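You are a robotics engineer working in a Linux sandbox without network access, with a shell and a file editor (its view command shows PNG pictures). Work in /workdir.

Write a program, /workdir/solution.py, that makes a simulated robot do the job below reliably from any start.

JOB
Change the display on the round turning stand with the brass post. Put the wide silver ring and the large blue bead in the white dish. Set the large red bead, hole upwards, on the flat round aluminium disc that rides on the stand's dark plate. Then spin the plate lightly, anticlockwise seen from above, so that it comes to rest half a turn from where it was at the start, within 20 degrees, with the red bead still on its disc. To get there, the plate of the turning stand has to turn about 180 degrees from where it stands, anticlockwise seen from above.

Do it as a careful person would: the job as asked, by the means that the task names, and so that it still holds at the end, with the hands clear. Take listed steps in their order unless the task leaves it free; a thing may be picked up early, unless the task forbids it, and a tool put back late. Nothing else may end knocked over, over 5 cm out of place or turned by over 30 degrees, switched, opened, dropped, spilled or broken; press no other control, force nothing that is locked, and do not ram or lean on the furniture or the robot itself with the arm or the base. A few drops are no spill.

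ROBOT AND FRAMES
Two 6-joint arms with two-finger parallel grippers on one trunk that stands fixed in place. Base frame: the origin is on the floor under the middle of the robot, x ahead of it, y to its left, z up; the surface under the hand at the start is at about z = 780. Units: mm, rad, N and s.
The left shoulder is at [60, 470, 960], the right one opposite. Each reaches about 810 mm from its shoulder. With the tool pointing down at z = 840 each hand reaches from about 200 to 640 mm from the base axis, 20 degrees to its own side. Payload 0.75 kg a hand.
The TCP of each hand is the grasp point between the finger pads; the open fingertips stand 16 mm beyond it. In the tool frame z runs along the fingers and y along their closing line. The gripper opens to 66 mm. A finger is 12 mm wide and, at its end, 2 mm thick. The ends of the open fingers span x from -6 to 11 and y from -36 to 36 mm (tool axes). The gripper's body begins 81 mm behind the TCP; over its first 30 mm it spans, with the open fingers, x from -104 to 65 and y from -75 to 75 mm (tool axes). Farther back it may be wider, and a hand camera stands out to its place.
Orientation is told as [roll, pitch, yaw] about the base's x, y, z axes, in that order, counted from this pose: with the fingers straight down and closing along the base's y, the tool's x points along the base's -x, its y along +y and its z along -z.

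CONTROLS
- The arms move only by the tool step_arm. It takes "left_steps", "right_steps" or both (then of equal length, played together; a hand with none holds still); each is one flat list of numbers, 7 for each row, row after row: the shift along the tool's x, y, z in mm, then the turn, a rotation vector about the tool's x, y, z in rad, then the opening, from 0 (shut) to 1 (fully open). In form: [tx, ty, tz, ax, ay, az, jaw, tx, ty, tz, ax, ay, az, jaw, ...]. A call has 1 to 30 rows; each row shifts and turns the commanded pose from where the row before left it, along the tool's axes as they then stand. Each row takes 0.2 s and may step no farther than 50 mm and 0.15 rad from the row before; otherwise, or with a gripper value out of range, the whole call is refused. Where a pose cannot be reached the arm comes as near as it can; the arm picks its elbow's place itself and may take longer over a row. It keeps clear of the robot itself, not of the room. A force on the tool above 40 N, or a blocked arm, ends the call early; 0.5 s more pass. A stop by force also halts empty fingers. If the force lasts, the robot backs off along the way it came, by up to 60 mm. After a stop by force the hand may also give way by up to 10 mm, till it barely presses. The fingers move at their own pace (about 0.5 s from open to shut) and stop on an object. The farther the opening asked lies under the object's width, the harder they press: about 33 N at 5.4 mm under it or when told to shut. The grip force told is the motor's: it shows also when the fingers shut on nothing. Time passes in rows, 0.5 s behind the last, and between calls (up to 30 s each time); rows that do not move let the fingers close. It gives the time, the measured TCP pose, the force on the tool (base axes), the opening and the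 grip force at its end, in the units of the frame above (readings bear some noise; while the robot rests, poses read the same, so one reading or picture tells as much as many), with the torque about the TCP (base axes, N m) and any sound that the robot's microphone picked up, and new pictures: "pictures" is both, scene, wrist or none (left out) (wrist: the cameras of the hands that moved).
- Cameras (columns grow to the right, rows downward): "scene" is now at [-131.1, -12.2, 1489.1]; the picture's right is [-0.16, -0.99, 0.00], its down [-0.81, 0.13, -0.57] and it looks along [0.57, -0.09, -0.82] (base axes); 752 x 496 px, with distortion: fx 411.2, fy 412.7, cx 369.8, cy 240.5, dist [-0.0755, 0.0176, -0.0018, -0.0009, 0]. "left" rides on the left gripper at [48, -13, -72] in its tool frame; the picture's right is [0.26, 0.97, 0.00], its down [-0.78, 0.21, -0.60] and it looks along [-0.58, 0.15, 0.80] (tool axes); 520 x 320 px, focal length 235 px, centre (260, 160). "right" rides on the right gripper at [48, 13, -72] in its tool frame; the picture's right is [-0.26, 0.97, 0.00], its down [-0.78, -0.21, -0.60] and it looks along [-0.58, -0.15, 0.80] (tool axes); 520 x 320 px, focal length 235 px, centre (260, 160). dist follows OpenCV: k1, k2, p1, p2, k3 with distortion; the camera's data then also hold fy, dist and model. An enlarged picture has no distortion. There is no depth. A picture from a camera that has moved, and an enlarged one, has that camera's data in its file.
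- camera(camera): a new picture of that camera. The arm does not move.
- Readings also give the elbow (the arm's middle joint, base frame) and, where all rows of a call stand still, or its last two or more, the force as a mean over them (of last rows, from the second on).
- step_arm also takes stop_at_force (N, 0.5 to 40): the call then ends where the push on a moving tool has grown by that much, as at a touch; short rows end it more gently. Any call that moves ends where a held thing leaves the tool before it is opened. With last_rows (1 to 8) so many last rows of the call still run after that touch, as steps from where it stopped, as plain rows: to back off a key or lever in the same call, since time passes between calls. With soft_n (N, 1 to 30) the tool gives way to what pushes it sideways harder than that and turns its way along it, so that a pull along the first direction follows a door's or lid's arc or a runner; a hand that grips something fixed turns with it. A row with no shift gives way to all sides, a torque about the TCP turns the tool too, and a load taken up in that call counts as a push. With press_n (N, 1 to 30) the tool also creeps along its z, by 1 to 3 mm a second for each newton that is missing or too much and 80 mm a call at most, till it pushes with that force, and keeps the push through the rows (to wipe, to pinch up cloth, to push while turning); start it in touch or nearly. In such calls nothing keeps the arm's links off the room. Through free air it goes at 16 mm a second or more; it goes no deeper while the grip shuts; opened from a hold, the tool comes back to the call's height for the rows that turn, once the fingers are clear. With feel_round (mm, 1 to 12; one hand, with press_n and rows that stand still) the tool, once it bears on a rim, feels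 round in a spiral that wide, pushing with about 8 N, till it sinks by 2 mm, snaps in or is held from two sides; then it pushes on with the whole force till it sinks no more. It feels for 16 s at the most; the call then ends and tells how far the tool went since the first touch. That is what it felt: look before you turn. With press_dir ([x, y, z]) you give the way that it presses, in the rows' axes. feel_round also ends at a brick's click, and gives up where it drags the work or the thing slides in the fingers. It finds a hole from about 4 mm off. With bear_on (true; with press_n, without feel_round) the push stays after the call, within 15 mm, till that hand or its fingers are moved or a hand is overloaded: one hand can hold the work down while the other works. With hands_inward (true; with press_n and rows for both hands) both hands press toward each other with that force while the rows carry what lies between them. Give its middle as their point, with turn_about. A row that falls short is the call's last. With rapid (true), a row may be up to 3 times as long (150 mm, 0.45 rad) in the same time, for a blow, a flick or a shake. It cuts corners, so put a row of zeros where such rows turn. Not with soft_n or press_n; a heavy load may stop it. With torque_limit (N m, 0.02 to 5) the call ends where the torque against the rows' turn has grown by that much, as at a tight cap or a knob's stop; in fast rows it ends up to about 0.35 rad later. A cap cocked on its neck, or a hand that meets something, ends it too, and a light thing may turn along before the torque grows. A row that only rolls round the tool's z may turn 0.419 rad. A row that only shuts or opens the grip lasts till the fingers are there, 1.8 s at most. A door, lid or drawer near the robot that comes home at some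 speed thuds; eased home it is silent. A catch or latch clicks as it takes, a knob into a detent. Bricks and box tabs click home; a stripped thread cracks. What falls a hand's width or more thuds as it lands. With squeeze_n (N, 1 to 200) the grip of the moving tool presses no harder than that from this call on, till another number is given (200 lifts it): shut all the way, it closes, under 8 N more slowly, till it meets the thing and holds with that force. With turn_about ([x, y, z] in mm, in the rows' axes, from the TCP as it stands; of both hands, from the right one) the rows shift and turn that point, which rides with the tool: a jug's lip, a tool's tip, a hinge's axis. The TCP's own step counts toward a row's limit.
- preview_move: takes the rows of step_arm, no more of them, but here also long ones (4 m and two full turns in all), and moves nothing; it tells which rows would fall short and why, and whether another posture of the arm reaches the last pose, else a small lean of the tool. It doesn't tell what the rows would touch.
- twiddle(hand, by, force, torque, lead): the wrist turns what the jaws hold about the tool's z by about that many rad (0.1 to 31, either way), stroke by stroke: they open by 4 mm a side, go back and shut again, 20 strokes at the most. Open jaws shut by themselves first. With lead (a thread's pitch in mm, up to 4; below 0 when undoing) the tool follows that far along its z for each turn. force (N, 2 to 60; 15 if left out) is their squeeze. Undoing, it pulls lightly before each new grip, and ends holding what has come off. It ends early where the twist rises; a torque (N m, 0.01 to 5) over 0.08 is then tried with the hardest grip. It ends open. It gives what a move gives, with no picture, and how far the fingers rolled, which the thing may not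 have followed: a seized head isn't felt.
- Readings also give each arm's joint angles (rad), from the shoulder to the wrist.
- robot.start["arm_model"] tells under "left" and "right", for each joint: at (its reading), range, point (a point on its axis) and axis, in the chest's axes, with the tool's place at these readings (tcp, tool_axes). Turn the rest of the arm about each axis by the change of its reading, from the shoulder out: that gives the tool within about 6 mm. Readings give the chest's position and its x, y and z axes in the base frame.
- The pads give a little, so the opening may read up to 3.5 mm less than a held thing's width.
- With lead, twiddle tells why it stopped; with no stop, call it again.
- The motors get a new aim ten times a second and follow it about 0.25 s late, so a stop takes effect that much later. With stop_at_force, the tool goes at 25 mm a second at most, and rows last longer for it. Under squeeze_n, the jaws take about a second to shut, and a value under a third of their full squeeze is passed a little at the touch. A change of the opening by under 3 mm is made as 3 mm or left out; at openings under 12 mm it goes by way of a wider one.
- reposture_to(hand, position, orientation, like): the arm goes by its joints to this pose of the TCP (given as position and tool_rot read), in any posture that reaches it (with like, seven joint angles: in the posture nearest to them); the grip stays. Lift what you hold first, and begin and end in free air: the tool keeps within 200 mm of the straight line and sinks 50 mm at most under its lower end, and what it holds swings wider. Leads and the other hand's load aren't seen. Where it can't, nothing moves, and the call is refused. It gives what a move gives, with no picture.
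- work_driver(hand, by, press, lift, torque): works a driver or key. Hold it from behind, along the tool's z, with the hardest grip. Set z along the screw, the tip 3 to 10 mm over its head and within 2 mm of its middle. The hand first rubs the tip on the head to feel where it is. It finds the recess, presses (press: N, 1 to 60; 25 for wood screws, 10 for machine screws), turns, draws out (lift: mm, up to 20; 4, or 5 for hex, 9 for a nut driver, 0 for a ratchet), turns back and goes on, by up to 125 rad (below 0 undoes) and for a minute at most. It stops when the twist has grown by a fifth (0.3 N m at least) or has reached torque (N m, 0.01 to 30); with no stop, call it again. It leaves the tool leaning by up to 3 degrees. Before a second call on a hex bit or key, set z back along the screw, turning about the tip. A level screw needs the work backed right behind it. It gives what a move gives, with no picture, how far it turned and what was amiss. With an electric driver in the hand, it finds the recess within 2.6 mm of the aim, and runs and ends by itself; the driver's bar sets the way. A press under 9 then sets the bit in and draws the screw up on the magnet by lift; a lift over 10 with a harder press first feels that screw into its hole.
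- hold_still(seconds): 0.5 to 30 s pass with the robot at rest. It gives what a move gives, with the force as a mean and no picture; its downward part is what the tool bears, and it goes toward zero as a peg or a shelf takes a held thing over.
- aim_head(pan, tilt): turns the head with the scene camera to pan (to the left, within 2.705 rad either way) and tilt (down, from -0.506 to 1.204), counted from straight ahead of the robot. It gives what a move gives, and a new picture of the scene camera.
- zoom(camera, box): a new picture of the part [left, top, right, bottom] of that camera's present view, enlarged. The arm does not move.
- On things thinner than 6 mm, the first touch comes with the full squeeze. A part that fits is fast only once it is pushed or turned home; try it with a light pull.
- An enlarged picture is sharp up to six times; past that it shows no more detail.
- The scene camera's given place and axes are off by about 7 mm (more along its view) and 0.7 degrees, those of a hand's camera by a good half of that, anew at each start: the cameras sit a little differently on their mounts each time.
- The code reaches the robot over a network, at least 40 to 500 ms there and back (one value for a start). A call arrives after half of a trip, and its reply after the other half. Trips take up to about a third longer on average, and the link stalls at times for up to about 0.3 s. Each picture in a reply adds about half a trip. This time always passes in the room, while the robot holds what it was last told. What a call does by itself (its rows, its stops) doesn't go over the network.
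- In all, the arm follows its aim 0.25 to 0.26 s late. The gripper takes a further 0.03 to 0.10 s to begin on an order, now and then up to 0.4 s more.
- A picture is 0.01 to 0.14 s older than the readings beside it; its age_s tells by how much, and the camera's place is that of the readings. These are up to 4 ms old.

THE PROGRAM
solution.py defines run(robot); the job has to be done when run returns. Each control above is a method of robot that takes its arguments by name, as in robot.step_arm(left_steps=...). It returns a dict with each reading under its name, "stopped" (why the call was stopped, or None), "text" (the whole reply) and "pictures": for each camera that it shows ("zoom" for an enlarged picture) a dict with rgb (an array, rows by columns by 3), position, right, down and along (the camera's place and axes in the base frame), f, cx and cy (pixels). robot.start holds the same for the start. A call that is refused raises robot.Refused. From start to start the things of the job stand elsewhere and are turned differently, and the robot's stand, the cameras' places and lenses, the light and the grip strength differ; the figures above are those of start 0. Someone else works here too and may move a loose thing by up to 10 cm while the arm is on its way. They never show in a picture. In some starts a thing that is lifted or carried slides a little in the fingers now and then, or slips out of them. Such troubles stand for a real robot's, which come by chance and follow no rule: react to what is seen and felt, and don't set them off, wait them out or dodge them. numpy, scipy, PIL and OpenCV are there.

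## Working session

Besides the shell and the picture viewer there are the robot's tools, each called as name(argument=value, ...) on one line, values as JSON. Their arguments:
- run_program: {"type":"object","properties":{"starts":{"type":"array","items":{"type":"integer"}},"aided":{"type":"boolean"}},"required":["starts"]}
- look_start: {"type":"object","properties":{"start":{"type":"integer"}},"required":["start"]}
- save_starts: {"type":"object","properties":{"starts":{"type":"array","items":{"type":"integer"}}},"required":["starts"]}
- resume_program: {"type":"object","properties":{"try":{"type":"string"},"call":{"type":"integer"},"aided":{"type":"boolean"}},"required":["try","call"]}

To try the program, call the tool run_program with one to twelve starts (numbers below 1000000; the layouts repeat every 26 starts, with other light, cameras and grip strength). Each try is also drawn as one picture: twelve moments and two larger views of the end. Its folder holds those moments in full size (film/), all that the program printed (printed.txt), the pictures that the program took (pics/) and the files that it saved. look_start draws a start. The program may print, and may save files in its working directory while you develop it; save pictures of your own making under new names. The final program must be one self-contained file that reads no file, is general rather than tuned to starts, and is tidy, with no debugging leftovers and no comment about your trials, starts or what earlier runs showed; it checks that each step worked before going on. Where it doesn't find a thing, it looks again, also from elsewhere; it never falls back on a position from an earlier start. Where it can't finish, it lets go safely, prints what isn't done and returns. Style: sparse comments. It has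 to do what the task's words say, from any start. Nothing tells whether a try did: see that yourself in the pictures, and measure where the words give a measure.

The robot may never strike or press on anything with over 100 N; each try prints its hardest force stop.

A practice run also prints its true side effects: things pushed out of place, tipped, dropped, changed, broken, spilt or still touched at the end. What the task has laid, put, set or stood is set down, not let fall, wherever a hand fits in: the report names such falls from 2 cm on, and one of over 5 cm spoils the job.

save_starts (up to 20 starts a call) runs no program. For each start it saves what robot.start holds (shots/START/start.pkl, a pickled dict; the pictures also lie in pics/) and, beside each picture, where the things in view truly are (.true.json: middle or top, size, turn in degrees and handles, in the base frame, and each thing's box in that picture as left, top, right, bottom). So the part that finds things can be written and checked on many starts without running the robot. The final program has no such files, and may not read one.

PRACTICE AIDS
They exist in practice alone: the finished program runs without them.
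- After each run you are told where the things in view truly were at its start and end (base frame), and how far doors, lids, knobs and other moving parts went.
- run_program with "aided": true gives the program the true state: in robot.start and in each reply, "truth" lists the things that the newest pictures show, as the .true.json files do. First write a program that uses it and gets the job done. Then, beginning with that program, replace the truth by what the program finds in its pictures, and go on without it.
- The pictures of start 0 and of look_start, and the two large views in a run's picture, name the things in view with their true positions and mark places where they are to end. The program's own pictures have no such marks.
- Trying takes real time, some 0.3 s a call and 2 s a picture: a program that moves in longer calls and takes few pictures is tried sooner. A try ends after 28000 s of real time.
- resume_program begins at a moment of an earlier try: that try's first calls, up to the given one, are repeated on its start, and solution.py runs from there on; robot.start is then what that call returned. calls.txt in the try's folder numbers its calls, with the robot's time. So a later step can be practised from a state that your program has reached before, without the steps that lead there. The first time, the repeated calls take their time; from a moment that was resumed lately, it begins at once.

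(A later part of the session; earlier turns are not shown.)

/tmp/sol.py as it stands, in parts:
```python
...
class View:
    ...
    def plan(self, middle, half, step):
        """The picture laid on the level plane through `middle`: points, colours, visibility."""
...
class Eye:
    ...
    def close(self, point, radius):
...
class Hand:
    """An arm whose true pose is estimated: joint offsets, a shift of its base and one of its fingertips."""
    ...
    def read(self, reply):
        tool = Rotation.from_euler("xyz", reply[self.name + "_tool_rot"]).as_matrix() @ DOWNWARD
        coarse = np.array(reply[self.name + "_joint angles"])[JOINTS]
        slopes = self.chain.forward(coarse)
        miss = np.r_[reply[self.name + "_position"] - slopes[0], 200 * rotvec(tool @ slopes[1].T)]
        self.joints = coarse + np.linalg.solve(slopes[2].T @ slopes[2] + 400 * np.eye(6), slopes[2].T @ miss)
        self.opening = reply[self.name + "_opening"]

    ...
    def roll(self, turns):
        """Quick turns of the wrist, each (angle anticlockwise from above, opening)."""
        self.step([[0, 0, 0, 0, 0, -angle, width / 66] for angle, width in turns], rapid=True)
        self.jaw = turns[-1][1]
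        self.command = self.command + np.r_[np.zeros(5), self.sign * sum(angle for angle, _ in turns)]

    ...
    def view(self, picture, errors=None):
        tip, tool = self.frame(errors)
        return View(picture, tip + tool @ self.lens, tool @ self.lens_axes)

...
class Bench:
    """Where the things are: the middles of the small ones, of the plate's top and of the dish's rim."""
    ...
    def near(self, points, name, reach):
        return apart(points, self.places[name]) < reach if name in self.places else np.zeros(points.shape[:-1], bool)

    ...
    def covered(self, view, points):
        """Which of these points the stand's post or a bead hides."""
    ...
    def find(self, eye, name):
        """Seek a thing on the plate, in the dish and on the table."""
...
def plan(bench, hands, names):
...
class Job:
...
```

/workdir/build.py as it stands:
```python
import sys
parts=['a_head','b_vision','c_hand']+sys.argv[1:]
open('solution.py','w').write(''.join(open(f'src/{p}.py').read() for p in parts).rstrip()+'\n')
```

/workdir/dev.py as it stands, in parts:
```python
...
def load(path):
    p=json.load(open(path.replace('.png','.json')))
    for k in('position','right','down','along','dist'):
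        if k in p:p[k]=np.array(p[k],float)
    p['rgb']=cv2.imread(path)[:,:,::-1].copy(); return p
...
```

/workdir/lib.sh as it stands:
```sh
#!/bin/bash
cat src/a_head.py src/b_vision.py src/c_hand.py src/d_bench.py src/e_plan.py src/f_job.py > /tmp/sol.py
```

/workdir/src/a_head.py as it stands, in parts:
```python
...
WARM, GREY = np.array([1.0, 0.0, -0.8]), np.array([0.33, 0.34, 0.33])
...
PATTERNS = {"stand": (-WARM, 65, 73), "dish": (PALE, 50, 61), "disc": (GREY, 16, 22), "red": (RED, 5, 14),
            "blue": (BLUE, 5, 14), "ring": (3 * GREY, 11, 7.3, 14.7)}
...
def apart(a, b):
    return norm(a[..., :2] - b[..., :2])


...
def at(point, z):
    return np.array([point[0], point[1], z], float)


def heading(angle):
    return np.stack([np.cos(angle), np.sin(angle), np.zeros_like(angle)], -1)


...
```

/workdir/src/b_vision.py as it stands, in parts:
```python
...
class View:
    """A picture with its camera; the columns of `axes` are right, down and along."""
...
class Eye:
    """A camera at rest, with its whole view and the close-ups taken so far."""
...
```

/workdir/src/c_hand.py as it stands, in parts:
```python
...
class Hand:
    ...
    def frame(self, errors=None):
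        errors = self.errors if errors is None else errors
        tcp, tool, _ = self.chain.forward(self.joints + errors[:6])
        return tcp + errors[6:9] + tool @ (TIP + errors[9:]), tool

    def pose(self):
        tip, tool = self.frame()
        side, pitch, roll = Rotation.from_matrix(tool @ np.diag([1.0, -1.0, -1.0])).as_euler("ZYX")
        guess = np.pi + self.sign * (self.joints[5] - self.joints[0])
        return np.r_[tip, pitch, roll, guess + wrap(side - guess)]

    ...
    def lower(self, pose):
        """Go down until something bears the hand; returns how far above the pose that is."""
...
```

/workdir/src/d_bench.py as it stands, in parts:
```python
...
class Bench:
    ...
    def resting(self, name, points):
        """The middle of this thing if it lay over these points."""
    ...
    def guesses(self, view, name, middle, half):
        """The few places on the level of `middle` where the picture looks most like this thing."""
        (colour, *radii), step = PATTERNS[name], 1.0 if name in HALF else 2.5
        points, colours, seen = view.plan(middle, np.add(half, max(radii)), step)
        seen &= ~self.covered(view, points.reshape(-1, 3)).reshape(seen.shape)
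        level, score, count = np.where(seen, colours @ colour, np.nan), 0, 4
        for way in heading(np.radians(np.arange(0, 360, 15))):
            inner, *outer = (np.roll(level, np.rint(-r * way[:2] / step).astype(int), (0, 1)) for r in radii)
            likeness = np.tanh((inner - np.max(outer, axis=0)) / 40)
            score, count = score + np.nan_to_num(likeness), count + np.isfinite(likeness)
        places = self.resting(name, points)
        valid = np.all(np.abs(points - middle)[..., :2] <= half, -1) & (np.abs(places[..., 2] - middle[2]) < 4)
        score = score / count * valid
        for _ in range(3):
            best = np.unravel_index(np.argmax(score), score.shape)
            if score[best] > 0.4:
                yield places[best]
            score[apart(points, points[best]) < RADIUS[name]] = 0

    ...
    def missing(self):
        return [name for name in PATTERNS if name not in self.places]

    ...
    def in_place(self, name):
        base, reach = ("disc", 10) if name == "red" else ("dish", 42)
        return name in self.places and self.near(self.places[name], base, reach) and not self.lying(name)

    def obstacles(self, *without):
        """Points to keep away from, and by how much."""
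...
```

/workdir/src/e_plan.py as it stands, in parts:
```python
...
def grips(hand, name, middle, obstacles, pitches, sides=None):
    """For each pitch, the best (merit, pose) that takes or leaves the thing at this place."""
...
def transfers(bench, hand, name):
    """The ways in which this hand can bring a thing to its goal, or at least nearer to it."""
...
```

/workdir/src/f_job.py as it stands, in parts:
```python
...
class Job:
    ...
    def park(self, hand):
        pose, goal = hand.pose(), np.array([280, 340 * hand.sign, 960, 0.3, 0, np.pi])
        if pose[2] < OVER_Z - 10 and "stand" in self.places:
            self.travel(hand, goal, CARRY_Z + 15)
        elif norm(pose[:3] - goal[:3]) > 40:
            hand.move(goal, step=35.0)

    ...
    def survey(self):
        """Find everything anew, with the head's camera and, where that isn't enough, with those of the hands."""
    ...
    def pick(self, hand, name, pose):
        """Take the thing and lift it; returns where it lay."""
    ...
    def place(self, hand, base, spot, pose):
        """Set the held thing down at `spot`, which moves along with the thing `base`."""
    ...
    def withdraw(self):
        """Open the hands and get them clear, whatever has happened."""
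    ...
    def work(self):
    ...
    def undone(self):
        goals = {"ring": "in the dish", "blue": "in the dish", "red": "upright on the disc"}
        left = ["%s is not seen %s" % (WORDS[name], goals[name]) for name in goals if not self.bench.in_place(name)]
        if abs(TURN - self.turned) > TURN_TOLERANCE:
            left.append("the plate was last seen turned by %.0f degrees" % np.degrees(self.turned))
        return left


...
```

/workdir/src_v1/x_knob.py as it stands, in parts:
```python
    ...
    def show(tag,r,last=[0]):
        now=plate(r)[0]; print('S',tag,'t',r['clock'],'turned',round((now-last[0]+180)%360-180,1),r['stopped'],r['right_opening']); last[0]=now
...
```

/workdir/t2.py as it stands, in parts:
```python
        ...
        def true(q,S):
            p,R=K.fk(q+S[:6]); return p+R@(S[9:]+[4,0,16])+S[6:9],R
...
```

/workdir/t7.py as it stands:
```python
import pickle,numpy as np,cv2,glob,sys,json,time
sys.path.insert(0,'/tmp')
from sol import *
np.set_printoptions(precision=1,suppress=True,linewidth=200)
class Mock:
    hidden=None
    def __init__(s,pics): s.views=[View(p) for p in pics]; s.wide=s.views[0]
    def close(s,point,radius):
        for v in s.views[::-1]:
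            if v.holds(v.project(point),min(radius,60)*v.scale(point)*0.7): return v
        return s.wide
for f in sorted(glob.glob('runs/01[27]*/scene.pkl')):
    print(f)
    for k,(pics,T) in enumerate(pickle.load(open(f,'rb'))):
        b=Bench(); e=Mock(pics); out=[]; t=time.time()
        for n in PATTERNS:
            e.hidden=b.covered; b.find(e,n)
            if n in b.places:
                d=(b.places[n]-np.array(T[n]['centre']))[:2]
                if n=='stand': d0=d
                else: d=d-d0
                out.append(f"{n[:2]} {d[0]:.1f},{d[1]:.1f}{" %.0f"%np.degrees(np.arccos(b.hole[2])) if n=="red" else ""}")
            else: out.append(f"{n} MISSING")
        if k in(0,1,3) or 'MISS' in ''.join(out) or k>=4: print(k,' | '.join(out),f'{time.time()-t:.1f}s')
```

```bash
cd /workdir && grep -n "PATTERNS =" -A1 src/a_head.py; cat > t8.py <<'E'
exec(open('t7.py').read().split('for f in sorted')[0])
import sol
def sc(b,view,middle,half,radii,gain,blur=0):
    points, colours, seen = view.plan(middle, half+15, 1.0)
    seen &= ~b.covered(view, points.reshape(-1, 3)).reshape(seen.shape)
    level, score, count = np.where(seen, colours @ GREY*gain, np.nan), 0, 4
    for way in heading(np.radians(np.arange(0, 360, 15))):
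        inner, *outer = (np.roll(level, np.rint(-r * way[:2]).astype(int), (0, 1)) for r in radii)
        likeness = np.tanh((inner - np.max(outer, axis=0)) / 40)
        score, count = score + np.nan_to_num(likeness), count + np.isfinite(likeness)
    score=score/count*(apart(points,middle)<half-8)
    i=np.unravel_index(np.argmax(score),score.shape); s1=score[i]; score[apart(points,points[i])<6]=0
    return s1,score.max()
for radii,gain in (((11,7.3,14.7),1),((11,7.3,14.7),3),((11,7.3,14.7),6),((11,7.5,14),4),((10.5,7,14),4),((11,8,14),4),((11.5,8,14.5),4)):
  print(radii,gain,end=': ')
  for f in sorted(glob.glob('runs/01[27]*/scene.pkl')):
    pics,T=pickle.load(open(f,'rb'))[-1]; b=Bench(); e=Mock(pics); e.hidden=b.covered
    for n in list(PATTERNS)[:-1]: b.find(e,n)
    m=at(b.places['dish'],791); m2=at(b.places['stand'],815)
    print('%.2f/%.2f'%sc(b,e.close(m,55),m,55,radii,gain),'[%.2f]'%sc(b,e.close(m2,75),m2,75,radii,gain)[0],end=' | ')
  print()
E
python t8.py
```

```text
36:PATTERNS = {"stand": (-WARM, 65, 73), "dish": (PALE, 50, 61), "disc": (GREY, 16, 22), "red": (RED, 5, 14),
37-            "blue": (BLUE, 5, 14), "ring": (3 * GREY, 11, 7.3, 14.7)}
(11, 7.3, 14.7) 1: 0.31/0.07 [0.16] | 0.30/0.06 [0.33] | 0.14/0.04 [0.24] | 0.14/0.04 [0.16] | 0.13/0.05 [0.18] | 0.51/0.07 [0.25] | 0.14/0.04 [0.28] | 
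(11, 7.3, 14.7) 3: 0.34/0.13 [0.20] | 0.34/0.13 [0.46] | 0.16/0.05 [0.42] | 0.10/0.07 [0.20] | 0.13/0.09 [0.43] | 0.67/0.11 [0.46] | 0.13/0.09 [0.48] | 
(11, 7.3, 14.7) 6: 0.34/0.22 [0.18] | 0.36/0.18 [0.44] | 0.17/0.13 [0.48] | 0.10/0.06 [0.25] | 0.15/0.12 [0.57] | 0.69/0.15 [0.58] | 0.13/0.13 [0.54] | 
(11, 7.5, 14) 4: 0.38/0.14 [0.20] | 0.36/0.15 [0.38] | 0.18/0.06 [0.45] | 0.21/0.07 [0.29] | 0.16/0.07 [0.40] | 0.70/0.13 [0.50] | 0.19/0.07 [0.42] | 
(10.5, 7, 14) 4: 0.15/0.11 [0.13] | 0.20/0.11 [0.34] | 0.10/0.08 [0.33] | 0.06/0.02 [0.29] | 0.09/0.02 [0.41] | 0.30/0.06 [0.49] | 0.10/0.08 [0.41] | 
(11, 8, 14) 4: 0.43/0.14 [0.17] | 0.40/0.14 [0.37] | 0.23/0.06 [0.42] | 0.26/0.05 [0.18] | 0.19/0.09 [0.30] | 0.77/0.09 [0.45] | 0.32/0.06 [0.39] | 
(11.5, 8, 14.5) 4: 0.41/0.13 [0.12] | 0.37/0.08 [0.37] | 0.24/0.05 [0.43] | 0.28/0.09 [0.24] | 0.21/0.07 [0.32] | 0.72/0.09 [0.48] | 0.27/0.07 [0.38] | 
```

```bash
cd /workdir && cat > t8.py <<'E'
exec(open('t7.py').read().split('for f in sorted')[0])
import sol
def sc(b,view,middle,half,fn,step=1.0):
    points, colours, seen = view.plan(middle, half+20, step)
    seen &= ~b.covered(view, points.reshape(-1, 3)).reshape(seen.shape)
    seen &= ~b.near(points,'disc',20)
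    level, score, count = np.where(seen, colours @ GREY, np.nan), 0, 4
    for way in heading(np.radians(np.arange(0, 360, 15))):
        I=lambda *rs: np.array([np.roll(level, np.rint(-r * way[:2]/step).astype(int), (0, 1)) for r in rs])
        likeness = np.tanh(fn(I))
        score, count = score + np.nan_to_num(likeness), count + np.isfinite(likeness)
    score=score/count*(apart(points,middle)<half-8)
    i=np.unravel_index(np.argmax(score),score.shape); s1=score[i]; score[apart(points,points[i])<6]=0
    return s1,score.max()
F={'tol':lambda I:(I(10,11,12).max(0)-np.maximum(I(7,8,9).min(0),I(13,14,15).min(0)))/12,
   'tol2':lambda I:(I(10,11.5).max(0)-np.maximum(I(7,8.5).min(0),I(13.5,15).min(0)))/12,
   'mean':lambda I:(I(10,12).mean(0)-I(7.5,14.3).mean(0))/12,
   'inner':lambda I:(I(10.5,11.5).mean(0)-I(7,8).mean(0))/12,
   'valleys':lambda I:(I(4,11,17.5).mean(0)-I(7.5,14).mean(0))/12,
   'valleys2':lambda I:np.minimum(I(4,11).mean(0)-I(7.5)[0],I(11,17.5).mean(0)-I(14)[0])/12,
   }
D=[]
for f in sorted(glob.glob('runs/01[27]*/scene.pkl')):
    for k in (0,-1):
        pics,T=pickle.load(open(f,'rb'))[k]; b=Bench(); e=Mock(pics); e.hidden=b.covered
        for n in list(PATTERNS)[:-1]: b.find(e,n)
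        D.append((b,e))
for name,fn in F.items():
  print(name)
  for k in (0,1):
    for b,e in D[k::2]:
      m=at(b.places['dish'],791); m2=at(b.places['stand'],815)
      print('%.2f/%.2f'%sc(b,e.close(m,55),m,55,fn),'[%.2f/%.2f]'%sc(b,e.close(m2,75),m2,75,fn),end=' | ')
    print()
E
python t8.py
```

```text
tol
0.26/0.25 [0.86/0.46] | 0.24/0.23 [0.86/0.47] | 0.25/0.25 [0.73/0.36] | 0.22/0.21 [0.86/0.37] | 0.22/0.17 [0.86/0.41] | 0.23/0.21 [0.79/0.39] | 0.25/0.23 [0.39/0.38] | 
0.59/0.34 [0.44/0.42] | 0.63/0.31 [0.32/0.31] | 0.47/0.30 [0.36/0.35] | 0.58/0.29 [0.32/0.32] | 0.41/0.28 [0.31/0.30] | 0.82/0.35 [0.31/0.31] | 0.59/0.32 [0.36/0.33] | 
tol2
0.21/0.18 [0.86/0.40] | 0.16/0.15 [0.86/0.39] | 0.20/0.20 [0.73/0.33] | 0.19/0.15 [0.86/0.31] | 0.18/0.18 [0.86/0.39] | 0.20/0.16 [0.79/0.33] | 0.19/0.17 [0.36/0.32] | 
0.47/0.24 [0.37/0.35] | 0.47/0.27 [0.28/0.27] | 0.31/0.27 [0.31/0.27] | 0.40/0.21 [0.26/0.26] | 0.32/0.23 [0.26/0.26] | 0.75/0.26 [0.24/0.24] | 0.40/0.21 [0.28/0.27] | 
mean
0.30/0.30 [0.86/0.47] | 0.30/0.29 [0.86/0.51] | 0.33/0.32 [0.75/0.41] | 0.34/0.31 [0.86/0.44] | 0.33/0.31 [0.86/0.54] | 0.30/0.29 [0.81/0.47] | 0.30/0.27 [0.43/0.38] | 
0.70/0.48 [0.45/0.44] | 0.72/0.55 [0.53/0.38] | 0.68/0.55 [0.40/0.37] | 0.63/0.52 [0.38/0.33] | 0.63/0.61 [0.36/0.34] | 0.80/0.46 [0.39/0.35] | 0.59/0.50 [0.38/0.36] | 
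inner
0.30/0.28 [0.86/0.63] | 0.29/0.27 [0.86/0.66] | 0.31/0.29 [0.73/0.60] | 0.27/0.27 [0.86/0.65] | 0.34/0.28 [0.86/0.60] | 0.27/0.24 [0.81/0.58] | 0.29/0.26 [0.64/0.62] | 
0.76/0.63 [0.61/0.60] | 0.76/0.63 [0.59/0.58] | 0.78/0.71 [0.63/0.51] | 0.81/0.65 [0.55/0.53] | 0.80/0.63 [0.57/0.53] | 0.75/0.74 [0.54/0.48] | 0.77/0.66 [0.62/0.50] | 
valleys
0.41/0.39 [0.74/0.55] | 0.41/0.37 [0.73/0.61] | 0.42/0.40 [0.61/0.59] | 0.44/0.43 [0.66/0.58] | 0.43/0.40 [0.68/0.53] | 0.36/0.31 [0.77/0.60] | 0.37/0.35 [0.71/0.66] | 
0.81/0.71 [0.33/0.27] | 0.83/0.58 [0.30/0.26] | 0.82/0.66 [0.31/0.30] | 0.83/0.75 [0.32/0.30] | 0.77/0.65 [0.28/0.25] | 0.85/0.60 [0.32/0.28] | 0.85/0.62 [0.33/0.30] | 
valleys2
0.02/0.01 [0.45/0.33] | 0.03/0.02 [0.57/0.42] | 0.02/0.02 [0.63/0.10] | 0.02/0.01 [0.34/0.08] | 0.09/0.02 [0.32/0.08] | 0.02/-0.00 [0.77/0.16] | 0.03/0.03 [0.15/0.12] | 
0.63/0.20 [0.18/0.16] | 0.46/0.11 [0.08/0.07] | 0.40/0.19 [0.06/0.06] | 0.53/0.19 [0.11/0.08] | 0.26/0.08 [0.08/0.06] | 0.74/0.13 [0.07/0.06] | 0.53/0.08 [0.08/0.05] | 
```

```bash
cd /workdir && python - <<'E'
d=open('src/d_bench.py').read()
d=d.replace("np.max(outer, axis=0)","np.mean(outer, axis=0)")
d=d.replace('''        score = score / count * valid
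''','''        for other in ("disc", "red", "blue") if name == "ring" else ():
            valid &= ~self.near(points, other, 16)
        score = score / count * valid
''')
open('src/d_bench.py','w').write(d)
E
./lib.sh; python t7.py | grep -E "pkl|MISS|[0-9]{2,3}\.[0-9],-?[0-9]+\.[0-9] [0-9.]+s"; cat > t5.py <<'E'
import pickle,json,numpy as np,time,sys
sys.path.insert(0,'/tmp')
import sol as S
np.set_printoptions(precision=2,suppress=True,linewidth=220)
NAMES={'wide silver ring':'ring','large blue ceramic bead':'blue','large red ceramic bead':'red','aluminium pendant blank':'disc','trinket dish':'dish','plate of the turning stand':'stand'}
class R: pass
def setup(s):
    r=R(); r.start=pickle.load(open(f'shots/{s}/start.pkl','rb')); B=S.Bench(); T={}
    for c in ['scene','left','right']:
        for t in json.load(open(f'shots/{s}/pics/000_{c}.true.json'))['things']:
            if t['name'] in NAMES: T[NAMES[t['name']]]=np.array(t['centre'])
    for n in ('stand','dish','disc','ring','blue','red'):
        if n in T: B.places[n]=B.resting(n,T[n])
    return B,[S.Hand(r,n) for n in('left','right')]
def one(s):
    B,H=setup(s); out=f'{s:2d} '; t=time.time()
    for _ in range(7):
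        w=[n for n in('ring','blue') if n in B.places and not B.in_place(n)] or [n for n in('red',) if not B.in_place(n)]
        if not w: break
        try: o=S.plan(B,H,w)
        except S.Setback as e: out+=' FAIL '+str(e); break
        out+=f' | {o.name} {o.hand.name[0]} {o.merit:.1f} p{o.take[3]} {np.degrees(o.take[5]):.0f}>{np.degrees(o.leave[5]):.0f} {o.base}'
        B.places[o.name]=o.spot
    return out+f' {time.time()-t:.0f}s'
if __name__=='__main__':
    from multiprocessing import Pool
    for l in Pool(4).map(one,range(26)): print(l)
E
nproc; OMP_NUM_THREADS=1 python t5.py
```

```text
runs/012_start0/scene.pkl
runs/017_start1/scene.pkl
runs/017_start11/scene.pkl
4 st 4.3,19.8 | di -3.8,1.6 | di -0.5,-0.1 | red MISSING | bl -3.2,2.2 | ri -4.0,0.6 0.6s
runs/017_start12/scene.pkl
5 st 7.9,-5.5 | di 1.8,2.1 | di -0.3,-0.6 | red MISSING | bl 2.6,2.1 | ri -0.7,1.9 0.5s
runs/017_start14/scene.pkl
0 st 0.0,-4.7 | di -2.1,2.2 | di -1.2,-0.4 | re 1.1,-3.1 5 | blue MISSING | ri -1.1,0.3 0.7s
1 st 0.0,-4.7 | di -2.2,2.1 | di -0.9,-0.7 | re 1.1,-3.1 6 | blue MISSING | ri -3.1,1.8 0.7s
8 st 0.3,-4.5 | di -2.4,1.9 | di -0.7,-0.3 | red MISSING | bl -2.5,2.2 | ri -1.3,1.2 0.4s
runs/017_start3/scene.pkl
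4 st -7.5,17.1 | di 3.0,-3.4 | di -0.3,0.4 | red MISSING | bl 2.2,-3.3 | ri 2.4,-2.9 0.3s
runs/017_start7/scene.pkl
4 st -8.4,1.3 | di 1.2,-0.6 | di -1.9,0.7 | red MISSING | bl 0.7,-0.1 | ri -0.0,-0.8 0.4s
2
 0  | ring l 7.4 p0.3 83>143 dish | blue l 2.5 p0.75 66>281 dish | red r 7.7 p0.3 236>182 disc 12s
 1  | ring l 6.8 p0.3 69>136 dish | blue r -1.9 p0.6 290>229 stand | blue l 8.4 p0.15 126>136 dish | red r 7.7 p0.3 223>193 disc 19s
 2  | ring l 8.2 p0.15 111>128 dish | blue l 6.4 p0.45 68>-10 dish | red r 8.3 p0.15 228>225 disc 14s
 3  | blue r 7.3 p0.45 259>250 dish | ring l 2.1 p0.6 63>73 dish | red r 7.9 p0.15 223>178 disc 9s
 4  | ring l 8.0 p0.15 82>130 dish | blue r 0.3 p0.3 247>233 stand | blue l 8.4 p0.15 121>130 dish | red r 8.3 p0.15 227>225 disc 12s
 5  | blue r 7.4 p0.3 255>230 dish | ring l 6.0 p0.45 107>77 dish | red r 8.0 p0.15 220>191 disc 12s
 6  | ring l 7.9 p0.15 68>138 dish | blue l 2.9 p0.75 180>170 dish | red r 7.6 p0.3 242>183 disc 16s
 7  | blue r 6.5 p0.6 216>249 dish | ring r 5.4 p0.45 305>250 dish | red r 7.9 p0.15 226>178 disc 14s
 8  | ring l 6.9 p0.3 79>132 dish | blue r 3.6 p0.6 229>257 dish | red r 7.9 p0.15 213>180 disc 9s
 9  | ring l 6.6 p0.3 64>138 dish | blue r -0.2 p0.3 248>233 stand | blue l 8.4 p0.15 121>138 dish | red r 7.8 p0.3 235>198 disc 13s
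10  | ring l 7.5 p0.3 95>122 dish | blue r 5.7 p0.6 259>281 dish | red r 7.6 p0.15 228>149 disc 9s
11  | blue l 8.4 p0.15 130>142 dish | ring l 3.5 p0.45 71>142 dish | red r 7.8 p0.3 232>191 disc 19s
12  | ring l 8.0 p0.15 92>136 dish | blue r 0.1 p0.3 258>258 stand | blue l 8.4 p0.15 124>136 dish | red r 8.2 p0.15 243>207 disc 16s
13  | ring l 7.7 p0.3 123>139 dish | blue l 2.8 p0.75 50>-13 dish | red r 8.2 p0.15 229>210 disc 16s
14  | ring l 7.6 p0.3 114>142 dish | red r 8.0 p0.3 225>223 disc 8s
15  | ring l 5.6 p0.45 67>129 dish | blue r 0.2 p0.6 265>230 dish | red r 8.2 p0.15 232>210 disc 16s
16  | blue r 7.4 p0.45 239>250 dish | ring l 7.3 p0.3 119>88 dish | red r 8.3 p0.15 216>220 disc 16s
17  | ring l 8.2 p0.15 109>132 dish | blue r 0.5 p0.15 258>246 stand | blue l 8.4 p0.15 118>132 dish | red r 8.0 p0.15 232>195 disc 16s
18  | ring l 5.9 p0.3 68>135 dish | blue r 0.1 p0.3 247>233 stand | blue l 8.4 p0.15 121>135 dish | red r 7.9 p0.15 232>195 disc 13s
19  | ring l 8.4 p0.15 123>132 dish | blue l 1.1 p0.75 50>100 dish | red r 8.2 p0.15 236>209 disc 15s
20  | blue l 7.5 p0.45 118>117 dish | ring r 5.8 p0.15 363>276 dish | red r 8.2 p0.15 231>205 disc 15s
21  | ring l 8.4 p0.15 120>136 dish | blue l -0.5 p0.75 89>168 dish | red r 8.0 p0.15 219>192 disc 14s
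22  | ring l 2.2 p0.6 64>137 dish | blue r 0.1 p0.3 247>258 stand | blue l 8.4 p0.15 124>137 dish | red r 7.8 p0.15 224>165 disc 13s
23  | ring l 7.6 p0.3 113>132 dish | blue r 0.7 p0.3 259>242 stand | blue l 8.4 p0.15 123>132 dish | red r 8.3 p0.15 217>219 disc 16s
24  | ring l 7.1 p0.3 78>132 dish | blue r 3.3 p0.6 220>257 dish | red r 7.8 p0.15 235>164 disc 10s
25  | ring l 7.7 p0.3 127>138 dish | blue r -0.3 p0.45 302>209 stand | blue l 7.9 p0.15 188>138 dish | red r 7.9 p0.15 233>175 disc 10s
```

```bash
cd /workdir && cat > src/x_dbg.py <<'E'


import pickle
NAMES={'wide silver ring':'ring','large blue ceramic bead':'blue','large red ceramic bead':'red','aluminium pendant blank':'disc','trinket dish':'dish','plate of the turning stand':'stand'}
np.set_printoptions(precision=1,suppress=True,linewidth=220)
COUNT=itertools.count(); LAST={}; TRUTH={}
class Spy:
    def __init__(s,r): s.r=r; s.start=r.start; s.Refused=r.Refused; s.calls=0
    def __getattr__(s,k):
        def f(**a):
            o=getattr(s.r,k)(**a); s.calls+=1; s.clock=o.get('clock',0)
            TRUTH.update({NAMES[t['name']]:t for t in o.get('truth',[]) if t['name'] in NAMES})
            if o.get('stopped'): print('! stopped call',s.calls,o['stopped'],'|',o['text'][:300].replace('\n',' '))
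            elif k=='step_arm' and ('thud' in o['text'] or 'sound' in o['text'].lower()): print('! sound',s.calls,[l for l in o['text'].split('\n') if 'thud' in l or 'sound' in l.lower()])
            return o
        return f
def wrapped(owner,name,after):
    old=getattr(owner,name) if not isinstance(owner,dict) else owner[name]
    def f(*a,**k):
        r=old(*a,**k); after(r,*a,**k); return r
    owner.__setitem__(name,f) if isinstance(owner,dict) else setattr(owner,name,f)
wrapped(globals(),'fit',lambda r,model,spread,reach,hidden=None,start=None: LAST.update(r=r,model=model,hidden=hidden))
_look=Job.look
def look(self,hand,target,leeway=8.0):
    tip=hand.frame()[0]; p=self.places[target]; r=_look(self,hand,target,leeway); k=next(COUNT)
    x,_,counts=LAST['r']; own=5 if target=='stand' else 1
    print(' look',k,hand.name[0],target,'OK' if r else 'FAILED',counts[:own].sum(0),'rest',counts[own:].sum(0),'tip',hand.frame()[0]-tip,'tgt',x[12:14],'call',self.robot.calls)
    return r
Job.look=look
def surveyed(r,job):
    out=[]
    for n,p in job.places.items():
        if n in TRUTH:
            t=np.array(TRUTH[n]['centre']); d=(p-t)[:2]
            if n=='stand': d0=d
            else: d=d-d0
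            out.append(f"{n} {t.astype(int)} e{d}"+(f" tilt {TRUTH[n]['tilt']}" if TRUTH[n].get('tilt') else ''))
        else: out.append(f"{n} {p}")
    print('SEEN',*out,'hole %.0f'%np.degrees(np.arccos(min(1,abs(job.bench.hole[2])))),'turned %.1f'%np.degrees(job.turned),TRUTH.get('stand',{}).get('now'),'missing',job.bench.missing(),'call',job.robot.calls,'t',int(job.robot.clock))
wrapped(Job,'survey',surveyed)
wrapped(Bench,'find_missing',lambda r,b,eye: print('* missing after',eye.camera,b.missing()) if b.missing() else None)
wrapped(globals(),'plan',lambda o,*a: print('* plan',o.name,o.hand.name,'%.1f'%o.merit,o.take[:3],'p',o.take[3],int(np.degrees(o.take[5])),o.base,o.leave[:3],'p',o.leave[3],int(np.degrees(o.leave[5]))))
wrapped(Hand,'lower',lambda h,hand,pose: print(' lower %.1f'%h,(hand.pose()-pose)[:2]))
wrapped(Hand,'set_jaw',lambda r,hand,w,**k: print(' closed',hand.opening) if w==0 else None)
wrapped(Hand,'find_lens',lambda r,hand: print(' lens' if r else '! lens FAILED',hand.name,hand.lens,LAST['r'][2].sum(0)))
_run=run
def run(robot):
    _run(Spy(robot))
E
cat > src/x_exp.py <<'E'


def run(robot):
    robot=Spy(robot); job=Job(robot); job.withdraw(); job.survey(); b=job.bench; P=job.places; shots=[]
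    def shoot(n):
        w=View(robot.aim_head(pan=0.0,tilt=0.95)['pictures']['scene']); e=Eye(robot,'scene',w,None)
        v=e.close(P[n],30); shots.append((n,[w.picture,v.picture],dict(TRUTH),dict(P))); pickle.dump(shots,open('exp.pkl','wb'))
    opts=[o for h in job.hands for o in transfers(b,h,'ring') if o.base=='stand']
    o=max(opts,key=lambda o:o.merit)
    job.pick(o.hand,'ring',o.take); job.place(o.hand,'stand',o.spot,o.leave); job.park(o.hand); shoot('ring')
    h=job.hands[1]; g=grips(h,'red',P['red'],b.obstacles('red'),(-0.45,-0.3,0.6,0.75)); print({k:v[0] for k,v in g.items()})
    take=g[min(g)][1]; leave=g[max(g)][1]
    org=job.pick(h,'red',take); job.place(h,'stand',org,leave); job.park(h); shoot('red'); print('TRUE',TRUTH['red'])
    try: job.work()
    except Unfinished as e: print('UNFINISHED',e)
    print(job.undone())
E
cat > show.sh <<'E'
#!/bin/bash
# usage: show.sh NNN [pattern] [width]
for d in runs/$1_start*; do echo "== $d"; grep -E "${2:-^(\*|!|SEEN|TRUE|Looking|While|Stopped|UNF|Trace|Not|Done|  File|[A-Za-z.]*Error)|FAILED}" $d/printed.txt | sed 's/  */ /g; s/\[ /[/g' | cut -c1-${3:-260}; done
E
python build.py d_bench e_plan f_job x_dbg x_exp
```

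```text
(no output)
```

run_program(starts=[2,14], aided=true)

```text
start 2: the program ran to its end; ended at 403 s after 245 calls; force stops 0; side effects: none; picture: runs/018_start2/film.png
truly, at the start (base frame, mm): wide silver ring middle [366.0, 56.0, 815.0], turned -77.0 degrees; trinket dish middle [269.0, 201.0, 792.0], turned 170.0 degrees; large blue ceramic bead middle [419.0, 3.0, 819.0], turned -104.0 degrees; large red ceramic bead middle [341.0, -156.0, 787.0], turned -160.0 degrees; aluminium pendant blank middle [316.0, -21.0, 813.0], turned -114.0 degrees; plate of the turning stand middle [360.0, 0.0, 813.0], turned to 0.0 degrees (shut 0.0, open 360.0); turning display stand middle [360.0, 0.0, 790.0], turned -90.0 degrees; start key of the UV lamp middle [565.0, 125.0, 869.0], slid to -0.0 (shut 0.0, open 2.0); silver flower link middle [559.0, -201.0, 789.0], turned -114.0 degrees; silver flower link middle [558.0, -215.0, 787.0], turned -48.0 degrees; silver flower link middle [572.0, -194.0, 788.0], turned -42.0 degrees; tray of the UV lamp middle [565.0, 165.0, 802.0], slid to 0.0 (shut 0.0, open 92.0); UV resin lamp middle [595.0, 165.0, 824.0], turned -90.0 degrees; mould of pink resin gel middle [505.0, 300.0, 788.0], turned -90.0 degrees; spool of rust brown waxed thread middle [610.0, -255.0, 805.0], turned -90.0 degrees; bead box middle [630.0, -300.0, 805.0], turned -90.0 degrees
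truly, at the end (base frame, mm): wide silver ring middle [277.0, 195.0, 791.0], turned -58.0 degrees; trinket dish middle [268.0, 201.0, 792.0], turned 169.0 degrees; large blue ceramic bead middle [254.0, 198.0, 795.0], turned 172.0 degrees; large red ceramic bead middle [400.0, 17.0, 822.0], turned -110.0 degrees; aluminium pendant blank middle [405.0, 19.0, 813.0], turned 63.0 degrees; plate of the turning stand middle [360.0, 0.0, 813.0], turned to 176.5 degrees (shut 0.0, open 360.0); mould of pink resin gel middle [505.0, 300.0, 788.0], turned -90.0 degrees; lever of the embossing press middle [577.0, 452.0, 1015.0], turned to -0.0 degrees (shut 0.0, open 76.0); ram of the press middle [575.0, 490.0, 927.0], slid to -0.0 (shut 0.0, open 40.0); brass bangle middle [330.0, -600.0, 784.0], turned -90.0 degrees; spool of purple and white waxed thread middle [611.0, -356.0, 805.0], turned -90.0 degrees; turning display stand middle [360.0, 0.0, 790.0], turned -90.0 degrees; spool of rust brown waxed thread middle [610.0, -255.0, 805.0], turned -90.0 degrees; start key of the UV lamp middle [565.0, 125.0, 869.0], slid to -0.0 (shut 0.0, open 2.0); tray of the UV lamp middle [565.0, 165.0, 802.0], slid to 0.0 (shut 0.0, open 92.0); bead box middle [630.0, -300.0, 805.0], turned -90.0 degrees
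truly, parts that move: plate of the turning stand turns from 0 (shut) to 360 (open) degrees: 0 at the start, -12.2 to 176.5 on the way, 176.5 at the end; start key of the UV lamp slides from 0 (shut) to 2 (open) mm: -0 at the start, -0 to -0 on the way, -0 at the end; tray of the UV lamp slides from 0 (shut) to 92 (open) mm: 0 at the start, 0 to 0 on the way, 0 at the end; lever of the embossing press turns from 0 (shut) to 76 (open) degrees: -0 at the start, -0 to -0 on the way, -0 at the end; ram of the press slides from 0 (shut) to 40 (open) mm: -0 at the start, -0 to -0 on the way, -0 at the end
 -15.8] dish [268 201 792] e[-0.7  3.3] disc [314 -15 813] e[-1.9 -0.5] red [ 339 -161  789] e[ 0.4 -4.2] tilt 90 blue [254 198 795] e[-1.1  3.7] ring [277 195 791] e[-1.9  2.7] hole 85 turned -7.0 -8.1 missing [] call 172 t 0
* plan red right -0.4 [ 348.5 -181.7  784.2] p -0.45 202 stand [ 351.9 -179.9  785.5] p 0.75 209
 look 31 r stand OK [120 123] rest [ 89 139] tip [  8.  -19.8   3.8] tgt [-0. -0.] call 174
 look 32 r stand OK [115 127] rest [103 121] tip [ 0.   0.2 -2.4] tgt [-0. -0.] call 176
 look 33 r red OK [28 48] rest [ 5 14] tip [ 0.6 -0.6 -0.7] tgt [-3.9  1.9] call 178
 look 34 r red OK [25 48] rest [0 8] tip [-0.   0.   0.1] tgt [0.4 0. ] call 180
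 lower 2.2 [0.9 1.4]
 look 35 r red OK [40 48] rest [0 0] tip [ 0. -0.  0.] tgt [1.1 0.9] call 185
 closed 16.9
 look 36 r stand OK [27 37] rest [16 27] tip [-3.7 -2.4 -1.8] tgt [0.  0.1] call 190
 look 37 r stand FAILED [ 8 44] rest [ 4 15] tip [-0. -0.  0.] tgt [-0.  0.] call 194
 lower 1.2 [2.6 1.4]
SEEN stand [360   0 813] e[ 10.7 -15.8] dish [268 201 792] e[-0.8  3.3] disc [314 -15 813] e[-1.9 -0.5] red [ 345 -164  787] e[-1.7 -3.8] tilt 180 blue [254 198 795] e[-1.   3.7] ring [277 195 791] e[-1.9  2.7] hole 6 turned -7.0 -8.1 missing [] call 204 t 0
* plan red right 8.2 [ 354.6 -183.1  782.8] p 0.15 224 disc [323.4 -30.9 817.8] p 0.15 209
 look 38 r red OK [48 48] rest [ 0 31] tip [ 0.  -0.  -1.5] tgt [-2.8  1.1] call 206
 look 39 r red OK [48 48] rest [ 0 34] tip [-0.2  0.1 -1.7] tgt [-1.7 -0.5] call 208
 lower -2.8 [1.  0.3]
 look 40 r red OK [48 48] rest [ 0 48] tip [-0.4  0.1 -0.4] tgt [0.7 0.3] call 215
 closed 17.3
 look 41 r disc OK [30 30] rest [84 90] tip [0.1 1.3 2.2] tgt [0.8 0.5] call 220
 look 42 r disc OK [25 25] rest [72 79] tip [ 0.1 -0.2 -0.1] tgt [-0.1  0.1] call 223
 lower 2.1 [1.4 2.8]
SEEN stand [360   0 813] e[ 10.7 -15.8] dish [268 201 792] e[-0.7  3.2] disc [313 -12 813] e[-2. -0.] red [318 -11 822] e[-0.6 -0.9] tilt 180 blue [254 198 795] e[-0.6  3.7] ring [277 195 791] e[-2.   2.6] hole 7 turned -11.1 -12.2 missing [] call 232 t 0
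 look 43 r stand OK [91 98] rest [96 96] tip [0.2 0.6 1.5] tgt [-0.1 -0.1] call 234
 look 44 r stand OK [76 82] rest [96 96] tip [-0.4 -0.5 -1.1] tgt [-0.1 -0.1] call 236
 closed 23.6
SEEN stand [360   0 813] e[ 10.5 -16.2] dish [268 201 792] e[-0.5  3.7] disc [405  19 813] e[ 0.6 -0.3] red [400  17 822] e[1.5 0.9] tilt 180 blue [254 198 795] e[-0.5  4.1] ring [277 195 791] e[-1.7  3.2] hole 5 turned 177.4 176.5 missing [] call 245 t 0
[]

start 14: the program ran to its end; ended at 543 s after 275 calls; force stops 0; side effects: none; picture: runs/018_start14/film.png
truly, at the start (base frame, mm): wide silver ring middle [409.0, 38.0, 815.0], turned -150.0 degrees; trinket dish middle [458.0, 164.0, 792.0], turned 16.0 degrees; large red ceramic bead middle [392.0, -142.0, 787.0], turned 49.0 degrees; aluminium pendant blank middle [356.0, 6.0, 813.0], turned -93.0 degrees; plate of the turning stand middle [410.0, 0.0, 813.0], turned to 0.0 degrees (shut 0.0, open 360.0); turning display stand middle [410.0, 0.0, 790.0], turned -90.0 degrees; start key of the UV lamp middle [615.0, 125.0, 869.0], slid to -0.0 (shut 0.0, open 2.0); mould of pink resin gel middle [555.0, 300.0, 788.0], turned -90.0 degrees; tray of the UV lamp middle [615.0, 165.0, 802.0], slid to 0.0 (shut 0.0, open 92.0); UV resin lamp middle [645.0, 165.0, 824.0], turned -90.0 degrees; lever of the embossing press middle [627.0, 452.0, 1015.0], turned to -0.0 degrees (shut 0.0, open 76.0)
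truly, at the end (base frame, mm): wide silver ring middle [482.0, 208.0, 791.0], turned -95.0 degrees; trinket dish middle [473.0, 217.0, 792.0], turned 12.0 degrees; large blue ceramic bead middle [489.0, 228.0, 798.0], turned -170.0 degrees; large red ceramic bead middle [461.0, -2.0, 822.0], turned -47.0 degrees; aluminium pendant blank middle [464.0, -2.0, 813.0], turned 92.0 degrees; plate of the turning stand middle [410.0, 0.0, 813.0], turned to 183.5 degrees (shut 0.0, open 360.0); mould of pink resin gel middle [555.0, 300.0, 788.0], turned -90.0 degrees; brass bangle middle [380.0, -600.0, 784.0], turned -90.0 degrees; lever of the embossing press middle [627.0, 452.0, 1015.0], turned to -0.0 degrees (shut 0.0, open 76.0); ram of the press middle [625.0, 490.0, 927.0], slid to -0.0 (shut 0.0, open 40.0); turning display stand middle [410.0, 0.0, 790.0], turned -90.0 degrees; start key of the UV lamp middle [615.0, 125.0, 869.0], slid to -0.0 (shut 0.0, open 2.0); tray of the UV lamp middle [615.0, 165.0, 802.0], slid to 0.0 (shut 0.0, open 92.0); spool of purple and white waxed thread middle [661.0, -356.0, 805.0], turned -90.0 degrees; spool of rust brown waxed thread middle [660.0, -255.0, 805.0], turned -90.0 degrees; UV resin lamp middle [645.0, 165.0, 824.0], turned -90.0 degrees
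truly, parts that move: plate of the turning stand turns from 0 (shut) to 360 (open) degrees: 0 at the start, -9 to 183.5 on the way, 183.5 at the end; start key of the UV lamp slides from 0 (shut) to 2 (open) mm: -0 at the start, -0 to -0 on the way, -0 at the end; tray of the UV lamp slides from 0 (shut) to 92 (open) mm: 0 at the start, 0 to 0 on the way, 0 at the end; lever of the embossing press turns from 0 (shut) to 76 (open) degrees: -0 at the start, -0 to -0 on the way, -0 at the end; ram of the press slides from 0 (shut) to 40 (open) mm: -0 at the start, -0 to -0 on the way, -0 at the end
98] e[0.9 3.8] tilt 22 ring [482 208 791] e[-3.3  2.1] hole 87 turned -6.5 -7.8 missing [] call 183 t 0
* plan red right -1.8 [ 385.7 -152.2  784.2] p -0.45 203 stand [ 389.1 -150.4  785.5] p 0.75 209
 look 34 r stand OK [123 124] rest [168 212] tip [ 4.2 -2.2 -2. ] tgt [0. 0.] call 185
 look 35 r stand OK [124 129] rest [ 92 113] tip [-2.3 -0.8 -2. ] tgt [ 0.1 -0. ] call 187
 look 36 r red OK [28 48] rest [10 18] tip [1.9 2.  1.1] tgt [-5.3  2.8] call 189
 look 37 r red OK [27 48] rest [0 3] tip [-0.  -0.   0.2] tgt [0.4 0.7] call 191
 lower 3.4 [1. 2.]
 look 38 r red OK [36 48] rest [0 3] tip [-0.2  0.4  0.2] tgt [0.3 0.2] call 198
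 closed 16.9
 look 39 r stand OK [26 32] rest [15 24] tip [ 1.2 -1.2 -0.1] tgt [-0.   0.1] call 204
 look 40 r stand FAILED [ 2 32] rest [33 79] tip [0.  0.6 0.3] tgt [0. 0.] call 209
 lower -0.4 [0.7 0.6]
SEEN stand [410   0 813] e[-0.1 -4.7] dish [473 217 792] e[-2.9  3.4] disc [357  12 813] e[-1.3 -0.2] red [ 387 -151  787] e[ 1.5 -3.1] tilt 180 blue [489 228 798] e[0.8 3.8] tilt 22 ring [482 208 791] e[-3.3  2.1] hole 5 turned -6.5 -7.8 missing [] call 220 t 0
* plan red right 7.9 [ 389.4 -157.9  783.5] p 0.3 223 disc [356.9   7.7 818.5] p 0.3 208
 look 41 r red OK [48 48] rest [ 8 39] tip [ 2.2 -0.4  0.2] tgt [-3.2  1.1] call 222
 look 42 r red OK [48 48] rest [ 5 63] tip [ 0.4  0.4 -0.6] tgt [-0.5  0.7] call 224
 lower -2.8 [-0.6  0.2]
 look 43 r red OK [48 48] rest [21 83] tip [1.  0.8 0.9] tgt [1.9 0.9] call 229
 closed 17.2
 look 44 r disc OK [32 32] rest [56 81] tip [-2.9 -0.1 -1.2] tgt [0.5 0.5] call 237
 look 45 r disc OK [25 26] rest [52 86] tip [-0.5 -0.7 -0.5] tgt [-0.  0.] call 242
 lower 0.9 [0.6 1.3]
SEEN stand [410   0 813] e[-0.1 -4.7] dish [473 217 792] e[-2.9  3.4] disc [357  13 813] e[-1.1 -0.2] red [360  14 822] e[-0.6 -0.5] tilt 180 blue [489 228 798] e[0.8 3.8] tilt 22 ring [482 208 791] e[-3.3  2.1] hole 8 turned -7.6 -9.0 missing [] call 253 t 0
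 look 46 r stand OK [86 95] rest [65 85] tip [0.1 0.5 1.9] tgt [-0. -0.] call 255
 look 47 r stand OK [71 83] rest [62 81] tip [-0.   0.2  0.2] tgt [ 0.  -0.1] call 260
 closed 24.4
* missing after scene ['red']
 look 48 l stand OK [114 127] rest [48 48] tip [-2.3 -0.6  0.4] tgt [ 0.1 -0. ] call 273
SEEN stand [410   0 813] e[-0.3 -5.1] dish [473 217 792] e[-2.7  3.8] disc [464  -2 813] e[0.1 0.3] blue [489 228 798] e[1.1 4.3] tilt 22 ring [482 208 791] e[-3.1  2.5] red [461  -2 822] e[1.6 0.9] tilt 180 hole 8 turned 183.9 183.5 missing [] call 275 t 543
[]
```

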